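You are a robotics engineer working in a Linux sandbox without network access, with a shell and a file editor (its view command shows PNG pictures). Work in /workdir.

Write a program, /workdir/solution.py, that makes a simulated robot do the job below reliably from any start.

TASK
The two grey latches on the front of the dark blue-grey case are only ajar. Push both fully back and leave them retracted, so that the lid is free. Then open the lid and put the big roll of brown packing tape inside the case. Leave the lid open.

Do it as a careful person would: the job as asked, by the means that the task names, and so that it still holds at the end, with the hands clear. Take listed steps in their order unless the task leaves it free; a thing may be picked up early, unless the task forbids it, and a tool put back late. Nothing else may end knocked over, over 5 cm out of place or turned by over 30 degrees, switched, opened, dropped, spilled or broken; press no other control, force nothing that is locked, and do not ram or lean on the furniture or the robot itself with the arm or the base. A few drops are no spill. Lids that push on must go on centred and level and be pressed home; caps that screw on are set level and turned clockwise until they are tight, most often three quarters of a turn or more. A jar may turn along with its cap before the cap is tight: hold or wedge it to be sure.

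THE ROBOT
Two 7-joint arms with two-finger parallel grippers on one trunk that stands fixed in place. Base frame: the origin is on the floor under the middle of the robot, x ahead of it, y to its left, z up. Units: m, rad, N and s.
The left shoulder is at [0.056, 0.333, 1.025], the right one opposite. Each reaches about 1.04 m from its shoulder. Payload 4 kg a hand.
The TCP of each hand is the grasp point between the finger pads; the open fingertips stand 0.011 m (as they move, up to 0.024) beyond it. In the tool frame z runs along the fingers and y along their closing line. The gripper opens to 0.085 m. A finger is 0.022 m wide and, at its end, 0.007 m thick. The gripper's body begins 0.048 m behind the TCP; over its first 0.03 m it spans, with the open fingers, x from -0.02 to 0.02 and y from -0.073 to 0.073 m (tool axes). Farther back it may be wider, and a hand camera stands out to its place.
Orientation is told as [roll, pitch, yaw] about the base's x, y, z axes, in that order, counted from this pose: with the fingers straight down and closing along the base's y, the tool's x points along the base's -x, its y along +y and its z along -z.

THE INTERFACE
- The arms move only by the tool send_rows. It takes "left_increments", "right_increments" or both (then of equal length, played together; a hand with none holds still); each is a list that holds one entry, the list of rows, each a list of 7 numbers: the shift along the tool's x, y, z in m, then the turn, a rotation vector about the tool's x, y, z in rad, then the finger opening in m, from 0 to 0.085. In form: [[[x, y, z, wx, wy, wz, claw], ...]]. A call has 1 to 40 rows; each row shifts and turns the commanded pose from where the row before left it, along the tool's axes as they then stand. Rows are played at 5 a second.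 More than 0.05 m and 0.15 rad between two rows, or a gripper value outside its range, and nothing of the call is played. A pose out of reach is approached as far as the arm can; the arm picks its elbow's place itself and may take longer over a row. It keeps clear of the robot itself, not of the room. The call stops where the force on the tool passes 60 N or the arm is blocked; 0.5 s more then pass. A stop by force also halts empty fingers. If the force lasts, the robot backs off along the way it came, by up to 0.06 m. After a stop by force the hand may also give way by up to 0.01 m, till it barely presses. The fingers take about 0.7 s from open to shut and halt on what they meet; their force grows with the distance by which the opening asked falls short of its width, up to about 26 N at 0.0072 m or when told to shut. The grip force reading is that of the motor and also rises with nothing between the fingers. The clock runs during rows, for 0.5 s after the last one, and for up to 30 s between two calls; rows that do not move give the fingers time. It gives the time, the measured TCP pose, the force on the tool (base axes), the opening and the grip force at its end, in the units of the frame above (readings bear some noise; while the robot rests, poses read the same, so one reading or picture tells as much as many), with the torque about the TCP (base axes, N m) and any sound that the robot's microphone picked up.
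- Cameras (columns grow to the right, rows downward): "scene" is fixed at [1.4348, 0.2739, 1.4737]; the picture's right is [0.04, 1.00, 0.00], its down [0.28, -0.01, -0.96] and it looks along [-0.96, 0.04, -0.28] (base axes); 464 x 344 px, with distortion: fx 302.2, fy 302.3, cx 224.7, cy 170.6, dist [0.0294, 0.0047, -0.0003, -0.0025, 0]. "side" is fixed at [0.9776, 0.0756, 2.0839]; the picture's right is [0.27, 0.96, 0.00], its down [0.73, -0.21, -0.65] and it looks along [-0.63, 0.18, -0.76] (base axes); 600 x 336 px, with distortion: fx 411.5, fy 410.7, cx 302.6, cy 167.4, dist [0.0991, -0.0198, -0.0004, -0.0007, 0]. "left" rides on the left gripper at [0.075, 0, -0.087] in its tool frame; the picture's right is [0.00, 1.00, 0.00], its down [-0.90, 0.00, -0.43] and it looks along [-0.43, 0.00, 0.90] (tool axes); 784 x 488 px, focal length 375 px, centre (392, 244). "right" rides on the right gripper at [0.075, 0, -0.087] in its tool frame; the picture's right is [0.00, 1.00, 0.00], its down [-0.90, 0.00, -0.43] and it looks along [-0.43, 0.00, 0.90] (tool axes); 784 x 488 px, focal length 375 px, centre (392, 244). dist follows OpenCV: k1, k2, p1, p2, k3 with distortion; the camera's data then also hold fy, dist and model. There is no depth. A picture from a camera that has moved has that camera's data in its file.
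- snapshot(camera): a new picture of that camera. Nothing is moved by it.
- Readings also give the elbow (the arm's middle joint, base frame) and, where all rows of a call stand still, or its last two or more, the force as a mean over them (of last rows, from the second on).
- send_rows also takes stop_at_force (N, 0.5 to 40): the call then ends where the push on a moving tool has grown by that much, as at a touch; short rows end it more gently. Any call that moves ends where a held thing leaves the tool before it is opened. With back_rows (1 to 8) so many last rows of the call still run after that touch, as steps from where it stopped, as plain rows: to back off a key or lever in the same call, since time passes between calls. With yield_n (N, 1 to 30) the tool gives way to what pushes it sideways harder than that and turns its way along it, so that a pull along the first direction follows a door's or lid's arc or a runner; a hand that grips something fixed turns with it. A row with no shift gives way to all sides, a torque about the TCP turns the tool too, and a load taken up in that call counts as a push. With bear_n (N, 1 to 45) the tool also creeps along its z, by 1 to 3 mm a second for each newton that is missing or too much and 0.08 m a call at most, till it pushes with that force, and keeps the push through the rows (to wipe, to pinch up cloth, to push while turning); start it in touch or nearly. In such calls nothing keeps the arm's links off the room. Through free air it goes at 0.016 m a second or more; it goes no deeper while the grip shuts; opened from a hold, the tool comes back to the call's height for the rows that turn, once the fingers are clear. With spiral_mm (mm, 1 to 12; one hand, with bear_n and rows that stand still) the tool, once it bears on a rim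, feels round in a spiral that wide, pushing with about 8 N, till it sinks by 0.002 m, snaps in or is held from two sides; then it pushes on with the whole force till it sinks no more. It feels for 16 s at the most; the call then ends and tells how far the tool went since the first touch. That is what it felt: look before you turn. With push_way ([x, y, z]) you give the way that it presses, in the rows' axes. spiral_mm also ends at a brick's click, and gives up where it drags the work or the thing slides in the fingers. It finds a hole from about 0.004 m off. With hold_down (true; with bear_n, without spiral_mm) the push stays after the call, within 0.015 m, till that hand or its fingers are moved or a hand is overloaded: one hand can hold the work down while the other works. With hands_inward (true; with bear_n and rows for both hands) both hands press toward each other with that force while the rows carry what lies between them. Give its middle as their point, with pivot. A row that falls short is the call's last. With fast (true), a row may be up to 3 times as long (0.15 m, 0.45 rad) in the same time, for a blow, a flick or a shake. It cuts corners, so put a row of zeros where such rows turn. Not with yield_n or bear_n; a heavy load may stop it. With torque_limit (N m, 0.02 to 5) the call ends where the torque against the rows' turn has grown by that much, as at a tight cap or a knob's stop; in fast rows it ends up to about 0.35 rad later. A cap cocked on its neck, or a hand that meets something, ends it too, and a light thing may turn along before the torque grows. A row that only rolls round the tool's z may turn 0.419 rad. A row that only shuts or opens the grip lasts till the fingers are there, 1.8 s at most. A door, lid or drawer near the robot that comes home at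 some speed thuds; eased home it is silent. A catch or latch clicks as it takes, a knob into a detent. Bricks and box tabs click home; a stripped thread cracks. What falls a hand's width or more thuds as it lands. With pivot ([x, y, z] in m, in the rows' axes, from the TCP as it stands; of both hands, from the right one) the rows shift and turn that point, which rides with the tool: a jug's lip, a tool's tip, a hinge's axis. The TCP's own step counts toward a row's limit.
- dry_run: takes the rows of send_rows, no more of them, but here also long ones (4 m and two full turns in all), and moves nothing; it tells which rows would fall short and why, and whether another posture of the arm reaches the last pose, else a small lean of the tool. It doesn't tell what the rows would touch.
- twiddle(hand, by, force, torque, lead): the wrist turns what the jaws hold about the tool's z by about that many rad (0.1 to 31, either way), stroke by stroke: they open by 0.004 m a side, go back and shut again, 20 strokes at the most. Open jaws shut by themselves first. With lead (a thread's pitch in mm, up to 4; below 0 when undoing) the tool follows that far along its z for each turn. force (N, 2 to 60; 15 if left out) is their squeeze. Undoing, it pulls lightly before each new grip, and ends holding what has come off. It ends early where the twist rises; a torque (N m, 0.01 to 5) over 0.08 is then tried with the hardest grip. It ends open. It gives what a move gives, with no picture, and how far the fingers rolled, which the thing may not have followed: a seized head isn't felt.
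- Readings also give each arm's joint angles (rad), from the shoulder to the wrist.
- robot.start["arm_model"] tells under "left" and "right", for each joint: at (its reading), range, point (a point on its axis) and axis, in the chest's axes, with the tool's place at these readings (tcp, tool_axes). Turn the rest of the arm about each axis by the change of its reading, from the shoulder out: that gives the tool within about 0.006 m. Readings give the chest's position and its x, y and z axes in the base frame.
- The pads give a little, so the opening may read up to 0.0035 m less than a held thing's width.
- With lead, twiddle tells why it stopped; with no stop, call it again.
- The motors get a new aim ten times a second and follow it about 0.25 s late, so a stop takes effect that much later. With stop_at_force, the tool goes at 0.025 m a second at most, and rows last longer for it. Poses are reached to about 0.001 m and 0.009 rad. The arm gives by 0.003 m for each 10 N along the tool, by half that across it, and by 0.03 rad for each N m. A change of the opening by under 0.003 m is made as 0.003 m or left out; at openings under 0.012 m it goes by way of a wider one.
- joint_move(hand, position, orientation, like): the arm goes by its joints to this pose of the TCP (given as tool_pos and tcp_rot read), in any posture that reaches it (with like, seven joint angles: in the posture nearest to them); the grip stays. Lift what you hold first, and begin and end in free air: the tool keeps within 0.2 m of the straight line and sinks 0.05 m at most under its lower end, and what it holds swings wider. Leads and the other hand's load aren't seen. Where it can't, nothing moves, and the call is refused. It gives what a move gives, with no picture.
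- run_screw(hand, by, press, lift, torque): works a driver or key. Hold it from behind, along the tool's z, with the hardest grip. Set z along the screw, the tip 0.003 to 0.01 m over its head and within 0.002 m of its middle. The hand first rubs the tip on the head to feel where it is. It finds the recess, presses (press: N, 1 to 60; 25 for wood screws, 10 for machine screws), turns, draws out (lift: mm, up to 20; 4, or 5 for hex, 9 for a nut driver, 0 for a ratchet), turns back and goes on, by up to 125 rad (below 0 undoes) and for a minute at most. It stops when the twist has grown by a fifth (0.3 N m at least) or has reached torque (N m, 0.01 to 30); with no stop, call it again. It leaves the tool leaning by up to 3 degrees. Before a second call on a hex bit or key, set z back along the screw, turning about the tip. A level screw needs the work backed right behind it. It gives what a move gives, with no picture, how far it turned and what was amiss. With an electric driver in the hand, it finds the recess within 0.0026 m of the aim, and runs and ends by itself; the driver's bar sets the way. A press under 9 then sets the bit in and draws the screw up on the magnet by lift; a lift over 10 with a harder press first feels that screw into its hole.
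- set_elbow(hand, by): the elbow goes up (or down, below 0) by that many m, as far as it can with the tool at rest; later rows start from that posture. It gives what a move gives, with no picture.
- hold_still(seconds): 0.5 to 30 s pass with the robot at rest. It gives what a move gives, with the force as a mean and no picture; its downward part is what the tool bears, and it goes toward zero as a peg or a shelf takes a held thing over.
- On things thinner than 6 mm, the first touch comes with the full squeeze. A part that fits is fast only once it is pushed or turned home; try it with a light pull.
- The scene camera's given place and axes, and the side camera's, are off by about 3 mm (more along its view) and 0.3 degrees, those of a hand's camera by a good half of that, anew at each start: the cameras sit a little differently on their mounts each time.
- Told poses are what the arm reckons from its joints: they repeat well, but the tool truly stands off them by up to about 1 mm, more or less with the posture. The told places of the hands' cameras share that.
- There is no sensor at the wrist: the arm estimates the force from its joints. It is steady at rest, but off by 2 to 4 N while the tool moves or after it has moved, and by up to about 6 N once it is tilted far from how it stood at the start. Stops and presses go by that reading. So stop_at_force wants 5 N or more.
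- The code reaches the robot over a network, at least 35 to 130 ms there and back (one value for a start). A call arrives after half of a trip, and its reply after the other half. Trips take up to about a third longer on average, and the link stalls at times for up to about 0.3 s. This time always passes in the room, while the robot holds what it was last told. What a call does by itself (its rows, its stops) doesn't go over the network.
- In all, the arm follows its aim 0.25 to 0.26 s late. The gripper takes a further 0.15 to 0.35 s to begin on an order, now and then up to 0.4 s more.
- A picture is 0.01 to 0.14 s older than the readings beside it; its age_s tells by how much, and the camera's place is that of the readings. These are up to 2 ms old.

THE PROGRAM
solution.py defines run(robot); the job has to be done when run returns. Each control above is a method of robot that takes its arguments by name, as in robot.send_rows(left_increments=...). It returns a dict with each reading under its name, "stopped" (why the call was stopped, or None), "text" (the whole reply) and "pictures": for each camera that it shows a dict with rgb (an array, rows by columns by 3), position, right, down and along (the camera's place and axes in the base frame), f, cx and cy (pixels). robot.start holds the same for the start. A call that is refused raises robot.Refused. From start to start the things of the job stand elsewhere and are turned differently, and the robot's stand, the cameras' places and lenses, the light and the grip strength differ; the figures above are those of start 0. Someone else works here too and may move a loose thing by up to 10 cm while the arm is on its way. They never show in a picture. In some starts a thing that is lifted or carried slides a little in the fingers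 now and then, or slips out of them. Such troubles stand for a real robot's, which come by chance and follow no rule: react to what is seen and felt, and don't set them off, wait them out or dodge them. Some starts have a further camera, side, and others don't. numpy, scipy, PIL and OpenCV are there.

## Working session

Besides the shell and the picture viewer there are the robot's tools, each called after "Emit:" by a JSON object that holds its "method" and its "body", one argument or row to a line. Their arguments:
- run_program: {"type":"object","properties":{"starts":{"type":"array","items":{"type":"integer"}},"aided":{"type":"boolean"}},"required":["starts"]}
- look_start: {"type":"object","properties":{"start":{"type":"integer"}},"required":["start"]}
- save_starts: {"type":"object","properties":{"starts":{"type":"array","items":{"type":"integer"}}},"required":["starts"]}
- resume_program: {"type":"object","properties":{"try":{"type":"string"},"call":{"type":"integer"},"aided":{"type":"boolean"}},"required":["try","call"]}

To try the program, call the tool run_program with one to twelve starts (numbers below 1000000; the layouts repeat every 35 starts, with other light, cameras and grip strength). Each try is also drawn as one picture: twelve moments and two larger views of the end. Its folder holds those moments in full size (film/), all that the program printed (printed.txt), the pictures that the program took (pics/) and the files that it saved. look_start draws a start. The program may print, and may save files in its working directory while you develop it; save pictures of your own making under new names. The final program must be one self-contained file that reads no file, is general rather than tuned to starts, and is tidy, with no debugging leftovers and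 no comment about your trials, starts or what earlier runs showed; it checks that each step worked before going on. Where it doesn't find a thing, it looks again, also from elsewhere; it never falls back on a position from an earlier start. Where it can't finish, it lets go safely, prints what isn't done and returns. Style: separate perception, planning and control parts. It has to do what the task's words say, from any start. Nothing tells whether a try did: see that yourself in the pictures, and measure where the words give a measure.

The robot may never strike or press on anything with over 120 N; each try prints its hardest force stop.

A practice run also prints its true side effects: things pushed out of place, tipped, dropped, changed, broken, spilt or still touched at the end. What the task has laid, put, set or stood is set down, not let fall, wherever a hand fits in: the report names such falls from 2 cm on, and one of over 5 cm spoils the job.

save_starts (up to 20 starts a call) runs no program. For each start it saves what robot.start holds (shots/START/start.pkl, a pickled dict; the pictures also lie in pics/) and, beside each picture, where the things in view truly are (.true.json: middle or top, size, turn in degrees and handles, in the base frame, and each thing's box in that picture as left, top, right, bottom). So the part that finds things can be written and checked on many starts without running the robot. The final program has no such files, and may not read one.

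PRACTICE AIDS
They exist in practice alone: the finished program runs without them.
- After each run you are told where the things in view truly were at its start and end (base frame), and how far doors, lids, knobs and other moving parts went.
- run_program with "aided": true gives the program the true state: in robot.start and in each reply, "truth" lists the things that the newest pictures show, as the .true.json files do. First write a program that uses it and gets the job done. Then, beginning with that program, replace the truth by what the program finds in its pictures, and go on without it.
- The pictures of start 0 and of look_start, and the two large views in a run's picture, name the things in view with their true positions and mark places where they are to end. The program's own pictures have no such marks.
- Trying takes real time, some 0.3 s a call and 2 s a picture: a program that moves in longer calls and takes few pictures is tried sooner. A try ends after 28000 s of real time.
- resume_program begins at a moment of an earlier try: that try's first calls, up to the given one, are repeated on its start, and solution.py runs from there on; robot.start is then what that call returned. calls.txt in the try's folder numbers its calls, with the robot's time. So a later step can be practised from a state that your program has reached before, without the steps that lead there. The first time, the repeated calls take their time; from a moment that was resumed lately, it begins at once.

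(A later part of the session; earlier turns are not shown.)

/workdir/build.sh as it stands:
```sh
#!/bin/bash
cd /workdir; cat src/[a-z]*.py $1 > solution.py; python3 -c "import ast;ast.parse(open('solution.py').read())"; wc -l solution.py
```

Emit:
{"method": "run_program", "body": {
  "starts": [0,6,14,21,27,23],
  "aided": true
}}

```text
start 0: the program ran to its end; ended at 68 s after 30 calls; force stops 0; side effects: none; picture: runs/037_start0/film.png
truly, at the start (base frame, m): left transit case latch middle [0.227, 0.685, 1.035], turned to 25.0 degrees (shut 0.0, open 80.0); right transit case latch middle [0.411, 0.869, 1.035], turned to 25.0 degrees (shut 0.0, open 80.0); transit case lid middle [0.211, 0.885, 1.102], turned to -0.0 degrees (shut 0.0, open 105.0); packing tape roll middle [0.503, 0.471, 0.824], turned -1.0 degrees; transit case middle [0.216, 0.88, 0.925], turned 45.0 degrees
truly, at the end (base frame, m): left transit case latch middle [0.227, 0.685, 1.035], turned to 25.0 degrees (shut 0.0, open 80.0); right transit case latch middle [0.411, 0.869, 1.035], turned to 25.0 degrees (shut 0.0, open 80.0); transit case lid middle [0.211, 0.885, 1.102], turned to -0.0 degrees (shut 0.0, open 105.0); packing tape roll middle [0.503, 0.471, 0.824], turned -1.0 degrees; transit case middle [0.216, 0.88, 0.925], turned 45.0 degrees
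truly, parts that move: left transit case latch turns from 0 (shut) to 80 (open) degrees: 25 at the start, 25 to 25 on the way, 25 at the end; right transit case latch turns from 0 (shut) to 80 (open) degrees: 25 at the start, 25 to 25 on the way, 25 at the end; transit case lid turns from 0 (shut) to 105 (open) degrees: -0 at the start, -0 to -0 on the way, -0 at the end
best 0.00 None best 0.00 None t10 266 r 0.24 0.09 best -0.16 (1.2178 -0.6094 44.36 lid 0) t16 235 l 0.26 0.04 best 0.13 (0.9598 1.0555 53.08 lid 0) t27 193 r 0.24 0.13   HOP failed None
best 0.00 None t47 33 r 0.23 0.09 best 0.76 (0.2112 0.8881 44.88 lid 0) t54 364 r 0.20 0.12    L-0.13 25: 0.72 (0.14)measure True (0.2101 0.8862 45.07 lid 0)
Stopped: dev. Not done: retract both latches; open the lid; put the roll inside; leave the latches retracted and the lid open.
cpu 5

start 6: the program ran to its end; ended at 41 s after 16 calls; force stops 0; side effects: none; picture: runs/037_start6/film.png
truly, at the start (base frame, m): left transit case latch middle [0.644, 0.242, 1.035], turned to 25.0 degrees (shut 0.0, open 80.0); right transit case latch middle [0.903, 0.234, 1.035], turned to 25.0 degrees (shut 0.0, open 80.0); transit case lid middle [0.778, 0.39, 1.102], turned to -0.0 degrees (shut 0.0, open 105.0); packing tape roll middle [0.651, -0.14, 0.824], turned -50.0 degrees; transit case middle [0.778, 0.384, 0.925], turned -2.0 degrees
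truly, at the end (base frame, m): left transit case latch middle [0.644, 0.242, 1.035], turned to 25.0 degrees (shut 0.0, open 80.0); right transit case latch middle [0.903, 0.234, 1.035], turned to 25.0 degrees (shut 0.0, open 80.0); transit case lid middle [0.778, 0.39, 1.102], turned to -0.0 degrees (shut 0.0, open 105.0); packing tape roll middle [0.651, -0.14, 0.824], turned -50.0 degrees; transit case middle [0.778, 0.384, 0.925], turned -2.0 degrees
truly, parts that move: left transit case latch turns from 0 (shut) to 80 (open) degrees: 25 at the start, 25 to 25 on the way, 25 at the end; right transit case latch turns from 0 (shut) to 80 (open) degrees: 25 at the start, 25 to 25 on the way, 25 at the end; transit case lid turns from 0 (shut) to 105 (open) degrees: -0 at the start, -0 to -0 on the way, -0 at the end
best 0.00 None best 0.00 None t8 248 l 0.37 0.09 best 0.65 (0.7766 0.3911 177.86 lid 0) t17 477 r 0.35 0.09    L-0.13 25: 0.69 (0.16)measure True (0.7782 0.3918 358.21 lid 0)
Stopped: dev. Not done: retract both latches; open the lid; put the roll inside; leave the latches retracted and the lid open.
cpu 2

start 14: the program ran to its end; ended at 59 s after 27 calls; force stops 0; side effects: none; picture: runs/037_start14/film.png
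truly, at the start (base frame, m): left transit case latch middle [0.259, -0.647, 1.035], turned to 25.0 degrees (shut 0.0, open 80.0); right transit case latch middle [0.227, -0.905, 1.035], turned to 25.0 degrees (shut 0.0, open 80.0); transit case lid middle [0.394, -0.795, 1.102], turned to -0.0 degrees (shut 0.0, open 105.0); packing tape roll middle [0.068, -0.708, 0.824], turned 135.0 degrees; transit case middle [0.388, -0.794, 0.925], turned -97.0 degrees
truly, at the end (base frame, m): left transit case latch middle [0.259, -0.647, 1.035], turned to 25.0 degrees (shut 0.0, open 80.0); right transit case latch middle [0.227, -0.905, 1.035], turned to 25.0 degrees (shut 0.0, open 80.0); transit case lid middle [0.394, -0.795, 1.102], turned to -0.0 degrees (shut 0.0, open 105.0); packing tape roll middle [0.068, -0.708, 0.824], turned 135.0 degrees; transit case middle [0.388, -0.794, 0.925], turned -97.0 degrees
truly, parts that move: left transit case latch turns from 0 (shut) to 80 (open) degrees: 25 at the start, 25 to 25 on the way, 25 at the end; right transit case latch turns from 0 (shut) to 80 (open) degrees: 25 at the start, 25 to 25 on the way, 25 at the end; transit case lid turns from 0 (shut) to 105 (open) degrees: -0 at the start, -0 to -0 on the way, -0 at the end
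best 0.00 None best 0.00 None t11 266 r 0.23 0.09 best 0.11 (1.2724 -0.6086 75.70 lid 0) t17 230 r 0.24 0.18 best 0.26 (0.3118 1.4069 99.70 lid 0) t21 82 l 0.25 0.12 best 0.16 (0.3111 1.4438 102.55 lid 0) t32 208 l 0.36 0.16 best 0.73 (0.3970 -0.7950 82.95 lid 0) t42 187 r 0.20 0.07    L-0.13 25: 0.94 (0.57)measure True (0.3977 -0.7960 263.44 lid 0)
Stopped: dev. Not done: retract both latches; open the lid; put the roll inside; leave the latches retracted and the lid open.
cpu 7

start 21: the program ran to its end; ended at 33 s after 14 calls; force stops 0; side effects: none; picture: runs/037_start21/film.png
truly, at the start (base frame, m): left transit case latch middle [0.534, -0.378, 1.035], turned to 25.0 degrees (shut 0.0, open 80.0); right transit case latch middle [0.718, -0.562, 1.035], turned to 25.0 degrees (shut 0.0, open 80.0); transit case lid middle [0.733, -0.363, 1.102], turned to -0.0 degrees (shut 0.0, open 105.0); packing tape roll middle [0.621, -0.614, 0.824], turned 76.0 degrees; transit case middle [0.729, -0.367, 0.925], turned -45.0 degrees
truly, at the end (base frame, m): left transit case latch middle [0.534, -0.378, 1.035], turned to 25.0 degrees (shut 0.0, open 80.0); right transit case latch middle [0.718, -0.562, 1.035], turned to 25.0 degrees (shut 0.0, open 80.0); transit case lid middle [0.733, -0.363, 1.102], turned to -0.0 degrees (shut 0.0, open 105.0); packing tape roll middle [0.621, -0.614, 0.824], turned 76.0 degrees; transit case middle [0.729, -0.367, 0.925], turned -45.0 degrees
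truly, parts that move: left transit case latch turns from 0 (shut) to 80 (open) degrees: 25 at the start, 25 to 25 on the way, 25 at the end; right transit case latch turns from 0 (shut) to 80 (open) degrees: 25 at the start, 25 to 25 on the way, 25 at the end; transit case lid turns from 0 (shut) to 105 (open) degrees: -0 at the start, -0 to -0 on the way, -0 at the end
best 0.00 None best 0.00 None t10 268 l 0.30 0.17 best 0.64 (0.7385 -0.3581 135.58 lid 0) t18 362 r 0.22 0.14    L-0.13 25: 0.77 (0.28)measure True (0.7352 -0.3603 315.15 lid 0)
Stopped: dev. Not done: retract both latches; open the lid; put the roll inside; leave the latches retracted and the lid open.
cpu 3

start 27: the program ran to its end; ended at 34 s after 16 calls; force stops 0; side effects: none; picture: runs/037_start27/film.png
truly, at the start (base frame, m): left transit case latch middle [0.595, -0.04, 1.035], turned to 25.0 degrees (shut 0.0, open 80.0); right transit case latch middle [0.855, -0.04, 1.035], turned to 25.0 degrees (shut 0.0, open 80.0); transit case lid middle [0.725, 0.112, 1.102], turned to -0.0 degrees (shut 0.0, open 105.0); packing tape roll middle [0.729, -0.396, 0.824], turned 178.0 degrees; transit case middle [0.725, 0.105, 0.925], turned 0.0 degrees
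truly, at the end (base frame, m): left transit case latch middle [0.595, -0.04, 1.035], turned to 25.0 degrees (shut 0.0, open 80.0); right transit case latch middle [0.855, -0.04, 1.035], turned to 25.0 degrees (shut 0.0, open 80.0); transit case lid middle [0.725, 0.112, 1.102], turned to -0.0 degrees (shut 0.0, open 105.0); packing tape roll middle [0.729, -0.396, 0.824], turned 178.0 degrees; transit case middle [0.725, 0.105, 0.925], turned 0.0 degrees
truly, parts that move: left transit case latch turns from 0 (shut) to 80 (open) degrees: 25 at the start, 25 to 25 on the way, 25 at the end; right transit case latch turns from 0 (shut) to 80 (open) degrees: 25 at the start, 25 to 25 on the way, 25 at the end; transit case lid turns from 0 (shut) to 105 (open) degrees: -0 at the start, -0 to -0 on the way, -0 at the end
best 0.00 None best 0.00 None t8 248 l 0.37 0.09 best 0.68 (0.7240 0.1132 0.38 lid 0) t16 344 r 0.36 0.14    L-0.13 25: 0.82 (0.31)measure True (0.7233 0.1116 -0.01 lid 0)
Stopped: dev. Not done: retract both latches; open the lid; put the roll inside; leave the latches retracted and the lid open.
cpu 2

start 23: the program ran to its end; ended at 33 s after 16 calls; force stops 0; side effects: none; picture: runs/037_start23/film.png
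truly, at the start (base frame, m): left transit case latch middle [0.468, 0.492, 1.035], turned to 25.0 degrees (shut 0.0, open 80.0); right transit case latch middle [0.647, 0.68, 1.035], turned to 25.0 degrees (shut 0.0, open 80.0); transit case lid middle [0.448, 0.691, 1.102], turned to -0.0 degrees (shut 0.0, open 105.0); packing tape roll middle [0.684, 0.095, 0.824], turned -174.0 degrees; transit case middle [0.452, 0.686, 0.925], turned 46.0 degrees; parts carton middle [0.147, 0.885, 0.862], turned 135.0 degrees; parts bin middle [0.071, 0.919, 0.9], turned 135.0 degrees; parts carton middle [0.092, 0.94, 0.874], turned 136.0 degrees; parts carton middle [0.037, 0.996, 0.88], turned 136.0 degrees
truly, at the end (base frame, m): left transit case latch middle [0.468, 0.492, 1.035], turned to 25.0 degrees (shut 0.0, open 80.0); right transit case latch middle [0.647, 0.68, 1.035], turned to 25.0 degrees (shut 0.0, open 80.0); transit case lid middle [0.448, 0.691, 1.102], turned to -0.0 degrees (shut 0.0, open 105.0); packing tape roll middle [0.684, 0.095, 0.824], turned -174.0 degrees; transit case middle [0.452, 0.686, 0.925], turned 46.0 degrees
truly, parts that move: left transit case latch turns from 0 (shut) to 80 (open) degrees: 25 at the start, 25 to 25 on the way, 25 at the end; right transit case latch turns from 0 (shut) to 80 (open) degrees: 25 at the start, 25 to 25 on the way, 25 at the end; transit case lid turns from 0 (shut) to 105 (open) degrees: -0 at the start, -0 to -0 on the way, -0 at the end
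best 0.00 None best 0.00 None t10 267 r 0.23 0.09 best 0.01 (0.3729 0.2501 72.00 lid 0) t16 231 r 0.26 0.18 best 0.59 (0.4511 0.6840 45.92 lid 0) t21 237 r 0.30 0.21    L-0.13 20: 0.70 (0.24)measure True (0.4496 0.6907 46.56 lid 0)
Stopped: dev. Not done: retract both latches; open the lid; put the roll inside; leave the latches retracted and the lid open.
cpu 3
```

```bash
cd /workdir && ./build.sh && cp solution.py solution_final_a.py && grep -n -i -E "trial|debug|\bstart [0-9]|earlier run|pickle|open\(|truth|import" solution.py
```

```text
1540 solution.py
7:import itertools
8:from dataclasses import dataclass, replace
9:from functools import cached_property
11:import cv2
12:import numpy as np
13:from scipy import ndimage
14:from scipy.spatial.transform import Rotation
```

Emit:
{"method": "run_program", "body": {
  "starts": [2100,2103,2106,2109,2112,2115,2118,2121,2124,2127,2130,2133]
}}

```text
start 2100: the program ran to its end; ended at 167 s after 76 calls; force stops 0; side effects: none; picture: runs/038_start2100/film.png
truly, at the start (base frame, m): left transit case latch middle [0.227, 0.685, 1.035], turned to 25.0 degrees (shut 0.0, open 80.0); right transit case latch middle [0.411, 0.869, 1.035], turned to 25.0 degrees (shut 0.0, open 80.0); transit case lid middle [0.211, 0.885, 1.102], turned to -0.0 degrees (shut 0.0, open 105.0); packing tape roll middle [0.503, 0.471, 0.824], turned -1.0 degrees; transit case middle [0.216, 0.88, 0.925], turned 45.0 degrees
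truly, at the end (base frame, m): left transit case latch middle [0.229, 0.682, 1.016], turned to 80.0 degrees (shut 0.0, open 80.0); right transit case latch middle [0.413, 0.865, 1.016], turned to 80.0 degrees (shut 0.0, open 80.0); transit case lid middle [0.054, 1.041, 1.168], turned to 105.0 degrees (shut 0.0, open 105.0); transit case middle [0.215, 0.879, 0.925], turned 45.0 degrees
truly, parts that move: left transit case latch turns from 0 (shut) to 80 (open) degrees: 25 at the start, 25 to 80 on the way, 80 at the end; right transit case latch turns from 0 (shut) to 80 (open) degrees: 25 at the start, 25 to 80 on the way, 80 at the end; transit case lid turns from 0 (shut) to 105 (open) degrees: -0 at the start, -0 to 105 on the way, 105 at the end
Done: both latches are retracted, the lid is open and the roll is in the case.

start 2103: the program ran to its end; ended at 206 s after 96 calls; force stops 0; side effects: none; picture: runs/038_start2103/film.png
truly, at the start (base frame, m): left transit case latch middle [0.568, -0.296, 1.035], turned to 25.0 degrees (shut 0.0, open 80.0); right transit case latch middle [0.756, -0.476, 1.035], turned to 25.0 degrees (shut 0.0, open 80.0); transit case lid middle [0.767, -0.276, 1.102], turned to -0.0 degrees (shut 0.0, open 105.0); packing tape roll middle [0.326, -0.474, 0.824], turned 83.0 degrees; transit case middle [0.763, -0.281, 0.925], turned -44.0 degrees; insulating tape middle [0.561, -0.561, 0.809], turned -45.0 degrees
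truly, at the end (base frame, m): left transit case latch middle [0.566, -0.299, 1.016], turned to 80.0 degrees (shut 0.0, open 80.0); right transit case latch middle [0.754, -0.479, 1.016], turned to 80.0 degrees (shut 0.0, open 80.0); transit case lid middle [0.92, -0.116, 1.168], turned to 105.0 degrees (shut 0.0, open 105.0); packing tape roll middle [0.743, -0.223, 0.832], turned 87.0 degrees; transit case middle [0.763, -0.281, 0.925], turned -44.0 degrees
truly, parts that move: left transit case latch turns from 0 (shut) to 80 (open) degrees: 25 at the start, 25 to 80 on the way, 80 at the end; right transit case latch turns from 0 (shut) to 80 (open) degrees: 25 at the start, 25 to 80 on the way, 80 at the end; transit case lid turns from 0 (shut) to 105 (open) degrees: -0 at the start, -0 to 105 on the way, 105 at the end
Done: both latches are retracted, the lid is open and the roll is in the case.

start 2106: the program ran to its end; ended at 260 s after 120 calls; force stops 0; side effects: none; picture: runs/038_start2106/film.png
truly, at the start (base frame, m): left transit case latch middle [0.644, 0.242, 1.035], turned to 25.0 degrees (shut 0.0, open 80.0); right transit case latch middle [0.903, 0.234, 1.035], turned to 25.0 degrees (shut 0.0, open 80.0); transit case lid middle [0.778, 0.39, 1.102], turned to -0.0 degrees (shut 0.0, open 105.0); packing tape roll middle [0.651, -0.14, 0.824], turned -50.0 degrees; transit case middle [0.778, 0.384, 0.925], turned -2.0 degrees
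truly, at the end (base frame, m): left transit case latch middle [0.643, 0.238, 1.016], turned to 80.0 degrees (shut 0.0, open 80.0); right transit case latch middle [0.903, 0.231, 1.016], turned to 80.0 degrees (shut 0.0, open 80.0); transit case lid middle [0.784, 0.612, 1.168], turned to 105.0 degrees (shut 0.0, open 105.0); packing tape roll middle [0.807, 0.41, 0.832], turned -141.0 degrees; transit case middle [0.778, 0.384, 0.925], turned -2.0 degrees
truly, parts that move: left transit case latch turns from 0 (shut) to 80 (open) degrees: 25 at the start, 25 to 80 on the way, 80 at the end; right transit case latch turns from 0 (shut) to 80 (open) degrees: 25 at the start, 25 to 80 on the way, 80 at the end; transit case lid turns from 0 (shut) to 105 (open) degrees: -0 at the start, -0 to 105 on the way, 105 at the end
Done: both latches are retracted, the lid is open and the roll is in the case.

start 2109: the program ran to its end; ended at 160 s after 73 calls; force stops 0; side effects: none; picture: runs/038_start2109/film.png
truly, at the start (base frame, m): left transit case latch middle [0.481, -0.223, 1.035], turned to 25.0 degrees (shut 0.0, open 80.0); right transit case latch middle [0.665, -0.407, 1.035], turned to 25.0 degrees (shut 0.0, open 80.0); transit case lid middle [0.68, -0.208, 1.102], turned to -0.0 degrees (shut 0.0, open 105.0); packing tape roll middle [0.335, -0.502, 0.824], turned -164.0 degrees; transit case middle [0.676, -0.212, 0.925], turned -45.0 degrees; insulating tape middle [0.462, -0.603, 0.809], turned -45.0 degrees
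truly, at the end (base frame, m): left transit case latch middle [0.478, -0.226, 1.016], turned to 80.0 degrees (shut 0.0, open 80.0); right transit case latch middle [0.662, -0.41, 1.016], turned to 80.0 degrees (shut 0.0, open 80.0); transit case lid middle [0.837, -0.051, 1.168], turned to 105.0 degrees (shut 0.0, open 105.0); packing tape roll middle [0.698, -0.196, 0.832], turned 170.0 degrees; transit case middle [0.676, -0.212, 0.925], turned -45.0 degrees
truly, parts that move: left transit case latch turns from 0 (shut) to 80 (open) degrees: 25 at the start, 25 to 80 on the way, 80 at the end; right transit case latch turns from 0 (shut) to 80 (open) degrees: 25 at the start, 25 to 80 on the way, 80 at the end; transit case lid turns from 0 (shut) to 105 (open) degrees: -0 at the start, -0 to 105 on the way, 105 at the end
Done: both latches are retracted, the lid is open and the roll is in the case.

start 2112: the program ran to its end; ended at 173 s after 83 calls; force stops 0; side effects: none; picture: runs/038_start2112/film.png
truly, at the start (base frame, m): left transit case latch middle [0.547, -0.284, 1.035], turned to 25.0 degrees (shut 0.0, open 80.0); right transit case latch middle [0.705, -0.491, 1.035], turned to 25.0 degrees (shut 0.0, open 80.0); transit case lid middle [0.747, -0.295, 1.102], turned to -0.0 degrees (shut 0.0, open 105.0); packing tape roll middle [0.286, -0.54, 0.824], turned -119.0 degrees; transit case middle [0.741, -0.299, 0.925], turned -53.0 degrees; insulating tape middle [0.437, -0.578, 0.809], turned -45.0 degrees
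truly, at the end (base frame, m): left transit case latch middle [0.544, -0.286, 1.016], turned to 80.0 degrees (shut 0.0, open 80.0); right transit case latch middle [0.702, -0.493, 1.016], turned to 80.0 degrees (shut 0.0, open 80.0); transit case lid middle [0.923, -0.161, 1.168], turned to 105.0 degrees (shut 0.0, open 105.0); packing tape roll middle [0.761, -0.307, 0.832], turned -109.0 degrees; transit case middle [0.741, -0.299, 0.925], turned -53.0 degrees
truly, parts that move: left transit case latch turns from 0 (shut) to 80 (open) degrees: 25 at the start, 25 to 80 on the way, 80 at the end; right transit case latch turns from 0 (shut) to 80 (open) degrees: 25 at the start, 25 to 80 on the way, 80 at the end; transit case lid turns from 0 (shut) to 105 (open) degrees: -0 at the start, -0 to 105 on the way, 105 at the end
Done: both latches are retracted, the lid is open and the roll is in the case.

start 2115: the program ran to its end; ended at 238 s after 109 calls; force stops 0; side effects: none; picture: runs/038_start2115/film.png
truly, at the start (base frame, m): left transit case latch middle [0.631, 0.243, 1.035], turned to 25.0 degrees (shut 0.0, open 80.0); right transit case latch middle [0.89, 0.217, 1.035], turned to 25.0 degrees (shut 0.0, open 80.0); transit case lid middle [0.776, 0.381, 1.102], turned to -0.0 degrees (shut 0.0, open 105.0); packing tape roll middle [0.841, -0.023, 0.824], turned -20.0 degrees; transit case middle [0.775, 0.375, 0.925], turned -6.0 degrees
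truly, at the end (base frame, m): left transit case latch middle [0.631, 0.239, 1.016], turned to 80.0 degrees (shut 0.0, open 80.0); right transit case latch middle [0.89, 0.214, 1.016], turned to 80.0 degrees (shut 0.0, open 80.0); transit case lid middle [0.798, 0.602, 1.168], turned to 105.0 degrees (shut 0.0, open 105.0); packing tape roll middle [0.836, 0.396, 0.832], turned 20.0 degrees; transit case middle [0.775, 0.375, 0.925], turned -6.0 degrees
truly, parts that move: left transit case latch turns from 0 (shut) to 80 (open) degrees: 25 at the start, 25 to 80 on the way, 80 at the end; right transit case latch turns from 0 (shut) to 80 (open) degrees: 25 at the start, 25 to 80 on the way, 80 at the end; transit case lid turns from 0 (shut) to 105 (open) degrees: -0 at the start, -0 to 105 on the way, 105 at the end
Done: both latches are retracted, the lid is open and the roll is in the case.

start 2118: the program ran to its end; ended at 211 s after 96 calls; force stops 0; side effects: none; picture: runs/038_start2118/film.png
truly, at the start (base frame, m): left transit case latch middle [0.57, -0.059, 1.035], turned to 25.0 degrees (shut 0.0, open 80.0); right transit case latch middle [0.83, -0.066, 1.035], turned to 25.0 degrees (shut 0.0, open 80.0); transit case lid middle [0.704, 0.089, 1.102], turned to -0.0 degrees (shut 0.0, open 105.0); packing tape roll middle [0.904, -0.244, 0.824], turned -74.0 degrees; transit case middle [0.704, 0.083, 0.925], turned -2.0 degrees; parts bin middle [0.7, 0.4, 0.9], turned 90.0 degrees; parts carton middle [0.73, 0.4, 0.874], turned 91.0 degrees; parts carton middle [0.73, 0.322, 0.862], turned 90.0 degrees
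truly, at the end (base frame, m): left transit case latch middle [0.57, -0.063, 1.016], turned to 80.0 degrees (shut 0.0, open 80.0); right transit case latch middle [0.83, -0.07, 1.016], turned to 80.0 degrees (shut 0.0, open 80.0); transit case lid middle [0.71, 0.311, 1.168], turned to 105.0 degrees (shut 0.0, open 105.0); packing tape roll middle [0.733, 0.111, 0.832], turned -24.0 degrees; transit case middle [0.704, 0.083, 0.925], turned -2.0 degrees
truly, parts that move: left transit case latch turns from 0 (shut) to 80 (open) degrees: 25 at the start, 25 to 80 on the way, 80 at the end; right transit case latch turns from 0 (shut) to 80 (open) degrees: 25 at the start, 25 to 80 on the way, 80 at the end; transit case lid turns from 0 (shut) to 105 (open) degrees: -0 at the start, -0 to 105 on the way, 105 at the end
Done: both latches are retracted, the lid is open and the roll is in the case.

start 2121: the program ran to its end; ended at 168 s after 76 calls; force stops 0; side effects: none; picture: runs/038_start2121/film.png
truly, at the start (base frame, m): left transit case latch middle [0.534, -0.378, 1.035], turned to 25.0 degrees (shut 0.0, open 80.0); right transit case latch middle [0.718, -0.562, 1.035], turned to 25.0 degrees (shut 0.0, open 80.0); transit case lid middle [0.733, -0.363, 1.102], turned to -0.0 degrees (shut 0.0, open 105.0); packing tape roll middle [0.621, -0.614, 0.824], turned 76.0 degrees; transit case middle [0.729, -0.367, 0.925], turned -45.0 degrees
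truly, at the end (base frame, m): left transit case latch middle [0.531, -0.381, 1.016], turned to 80.0 degrees (shut 0.0, open 80.0); right transit case latch middle [0.715, -0.564, 1.016], turned to 80.0 degrees (shut 0.0, open 80.0); transit case lid middle [0.89, -0.206, 1.168], turned to 105.0 degrees (shut 0.0, open 105.0); packing tape roll middle [0.693, -0.285, 0.832], turned 106.0 degrees; transit case middle [0.729, -0.367, 0.925], turned -45.0 degrees
truly, parts that move: left transit case latch turns from 0 (shut) to 80 (open) degrees: 25 at the start, 25 to 80 on the way, 80 at the end; right transit case latch turns from 0 (shut) to 80 (open) degrees: 25 at the start, 25 to 80 on the way, 80 at the end; transit case lid turns from 0 (shut) to 105 (open) degrees: -0 at the start, -0 to 105 on the way, 105 at the end
Done: both latches are retracted, the lid is open and the roll is in the case.

start 2124: the program ran to its end; ended at 210 s after 102 calls; force stops 0; side effects: none; picture: runs/038_start2124/film.png
truly, at the start (base frame, m): left transit case latch middle [0.612, -0.177, 1.035], turned to 25.0 degrees (shut 0.0, open 80.0); right transit case latch middle [0.811, -0.344, 1.035], turned to 25.0 degrees (shut 0.0, open 80.0); transit case lid middle [0.809, -0.144, 1.102], turned to -0.0 degrees (shut 0.0, open 105.0); packing tape roll middle [0.504, -0.4, 0.824], turned 166.0 degrees; transit case middle [0.805, -0.149, 0.925], turned -40.0 degrees; insulating tape middle [0.559, -0.559, 0.809], turned -45.0 degrees
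truly, at the end (base frame, m): left transit case latch middle [0.61, -0.18, 1.016], turned to 80.0 degrees (shut 0.0, open 80.0); right transit case latch middle [0.809, -0.347, 1.016], turned to 80.0 degrees (shut 0.0, open 80.0); transit case lid middle [0.952, 0.025, 1.168], turned to 105.0 degrees (shut 0.0, open 105.0); packing tape roll middle [0.802, -0.11, 0.832], turned 168.0 degrees; transit case middle [0.805, -0.149, 0.925], turned -40.0 degrees
truly, parts that move: left transit case latch turns from 0 (shut) to 80 (open) degrees: 25 at the start, 25 to 80 on the way, 80 at the end; right transit case latch turns from 0 (shut) to 80 (open) degrees: 25 at the start, 25 to 80 on the way, 80 at the end; transit case lid turns from 0 (shut) to 105 (open) degrees: -0 at the start, -0 to 105 on the way, 105 at the end
Done: both latches are retracted, the lid is open and the roll is in the case.

start 2127: the program ran to its end; ended at 213 s after 97 calls; force stops 0; side effects: none; picture: runs/038_start2127/film.png
truly, at the start (base frame, m): left transit case latch middle [0.595, -0.04, 1.035], turned to 25.0 degrees (shut 0.0, open 80.0); right transit case latch middle [0.855, -0.04, 1.035], turned to 25.0 degrees (shut 0.0, open 80.0); transit case lid middle [0.725, 0.112, 1.102], turned to -0.0 degrees (shut 0.0, open 105.0); packing tape roll middle [0.729, -0.396, 0.824], turned 178.0 degrees; transit case middle [0.725, 0.105, 0.925], turned 0.0 degrees
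truly, at the end (base frame, m): left transit case latch middle [0.595, -0.043, 1.016], turned to 80.0 degrees (shut 0.0, open 80.0); right transit case latch middle [0.855, -0.043, 1.016], turned to 80.0 degrees (shut 0.0, open 80.0); transit case lid middle [0.725, 0.334, 1.168], turned to 105.0 degrees (shut 0.0, open 105.0); packing tape roll middle [0.699, 0.158, 0.832], turned -120.0 degrees; transit case middle [0.725, 0.106, 0.925], turned 0.0 degrees
truly, parts that move: left transit case latch turns from 0 (shut) to 80 (open) degrees: 25 at the start, 25 to 80 on the way, 80 at the end; right transit case latch turns from 0 (shut) to 80 (open) degrees: 25 at the start, 25 to 80 on the way, 80 at the end; transit case lid turns from 0 (shut) to 105 (open) degrees: -0 at the start, -0 to 105 on the way, 105 at the end
Done: both latches are retracted, the lid is open and the roll is in the case.

start 2130: the program ran to its end; ended at 187 s after 88 calls; force stops 0; side effects: none; picture: runs/038_start2130/film.png
truly, at the start (base frame, m): left transit case latch middle [0.595, 0.206, 1.035], turned to 25.0 degrees (shut 0.0, open 80.0); right transit case latch middle [0.855, 0.206, 1.035], turned to 25.0 degrees (shut 0.0, open 80.0); transit case lid middle [0.725, 0.358, 1.102], turned to -0.0 degrees (shut 0.0, open 105.0); packing tape roll middle [0.553, 0.036, 0.824], turned -94.0 degrees; transit case middle [0.725, 0.351, 0.925], turned 0.0 degrees
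truly, at the end (base frame, m): left transit case latch middle [0.595, 0.203, 1.016], turned to 80.0 degrees (shut 0.0, open 80.0); right transit case latch middle [0.855, 0.203, 1.016], turned to 80.0 degrees (shut 0.0, open 80.0); transit case lid middle [0.724, 0.58, 1.168], turned to 105.0 degrees (shut 0.0, open 105.0); packing tape roll middle [0.751, 0.357, 0.832], turned -124.0 degrees; transit case middle [0.725, 0.352, 0.925], turned 0.0 degrees
truly, parts that move: left transit case latch turns from 0 (shut) to 80 (open) degrees: 25 at the start, 25 to 80 on the way, 80 at the end; right transit case latch turns from 0 (shut) to 80 (open) degrees: 25 at the start, 25 to 80 on the way, 80 at the end; transit case lid turns from 0 (shut) to 105 (open) degrees: -0 at the start, -0 to 105 on the way, 105 at the end
Done: both latches are retracted, the lid is open and the roll is in the case.

start 2133: the program ran to its end; ended at 230 s after 102 calls; force stops 0; side effects: none; picture: runs/038_start2133/film.png
truly, at the start (base frame, m): left transit case latch middle [0.595, 0.137, 1.035], turned to 25.0 degrees (shut 0.0, open 80.0); right transit case latch middle [0.855, 0.137, 1.035], turned to 25.0 degrees (shut 0.0, open 80.0); transit case lid middle [0.725, 0.289, 1.102], turned to -0.0 degrees (shut 0.0, open 105.0); packing tape roll middle [0.649, -0.265, 0.824], turned 62.0 degrees; transit case middle [0.725, 0.282, 0.925], turned 0.0 degrees
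truly, at the end (base frame, m): left transit case latch middle [0.595, 0.134, 1.016], turned to 80.0 degrees (shut 0.0, open 80.0); right transit case latch middle [0.855, 0.134, 1.016], turned to 80.0 degrees (shut 0.0, open 80.0); transit case lid middle [0.724, 0.511, 1.168], turned to 105.0 degrees (shut 0.0, open 105.0); packing tape roll middle [0.726, 0.309, 0.832], turned 138.0 degrees; transit case middle [0.725, 0.283, 0.925], turned 0.0 degrees
truly, parts that move: left transit case latch turns from 0 (shut) to 80 (open) degrees: 25 at the start, 25 to 80 on the way, 80 at the end; right transit case latch turns from 0 (shut) to 80 (open) degrees: 25 at the start, 25 to 80 on the way, 80 at the end; transit case lid turns from 0 (shut) to 105 (open) degrees: -0 at the start, -0 to 105 on the way, 105 at the end
Done: both latches are retracted, the lid is open and the roll is in the case.
```

```bash
cd /workdir; cmp solution.py solution_final_a.py && echo same; wc -l solution.py; ls runs | tail -15; ls runs/038_start2100; ls runs/038_start2100/pics | tail; cat runs/038_start2100/printed.txt
```

```text
same
1540 solution.py
037_start23
037_start27
037_start6
038_start2100
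038_start2103
038_start2106
038_start2109
038_start2112
038_start2115
038_start2118
038_start2121
038_start2124
038_start2127
038_start2130
038_start2133
calls.txt
film
film.png
pics
printed.txt
solution.py
085_scene.json
085_scene.png
086_side.json
086_side.png
090_left.json
090_left.png
091_scene.json
091_scene.png
092_side.json
092_side.png
Done: both latches are retracted, the lid is open and the roll is in the case.
```

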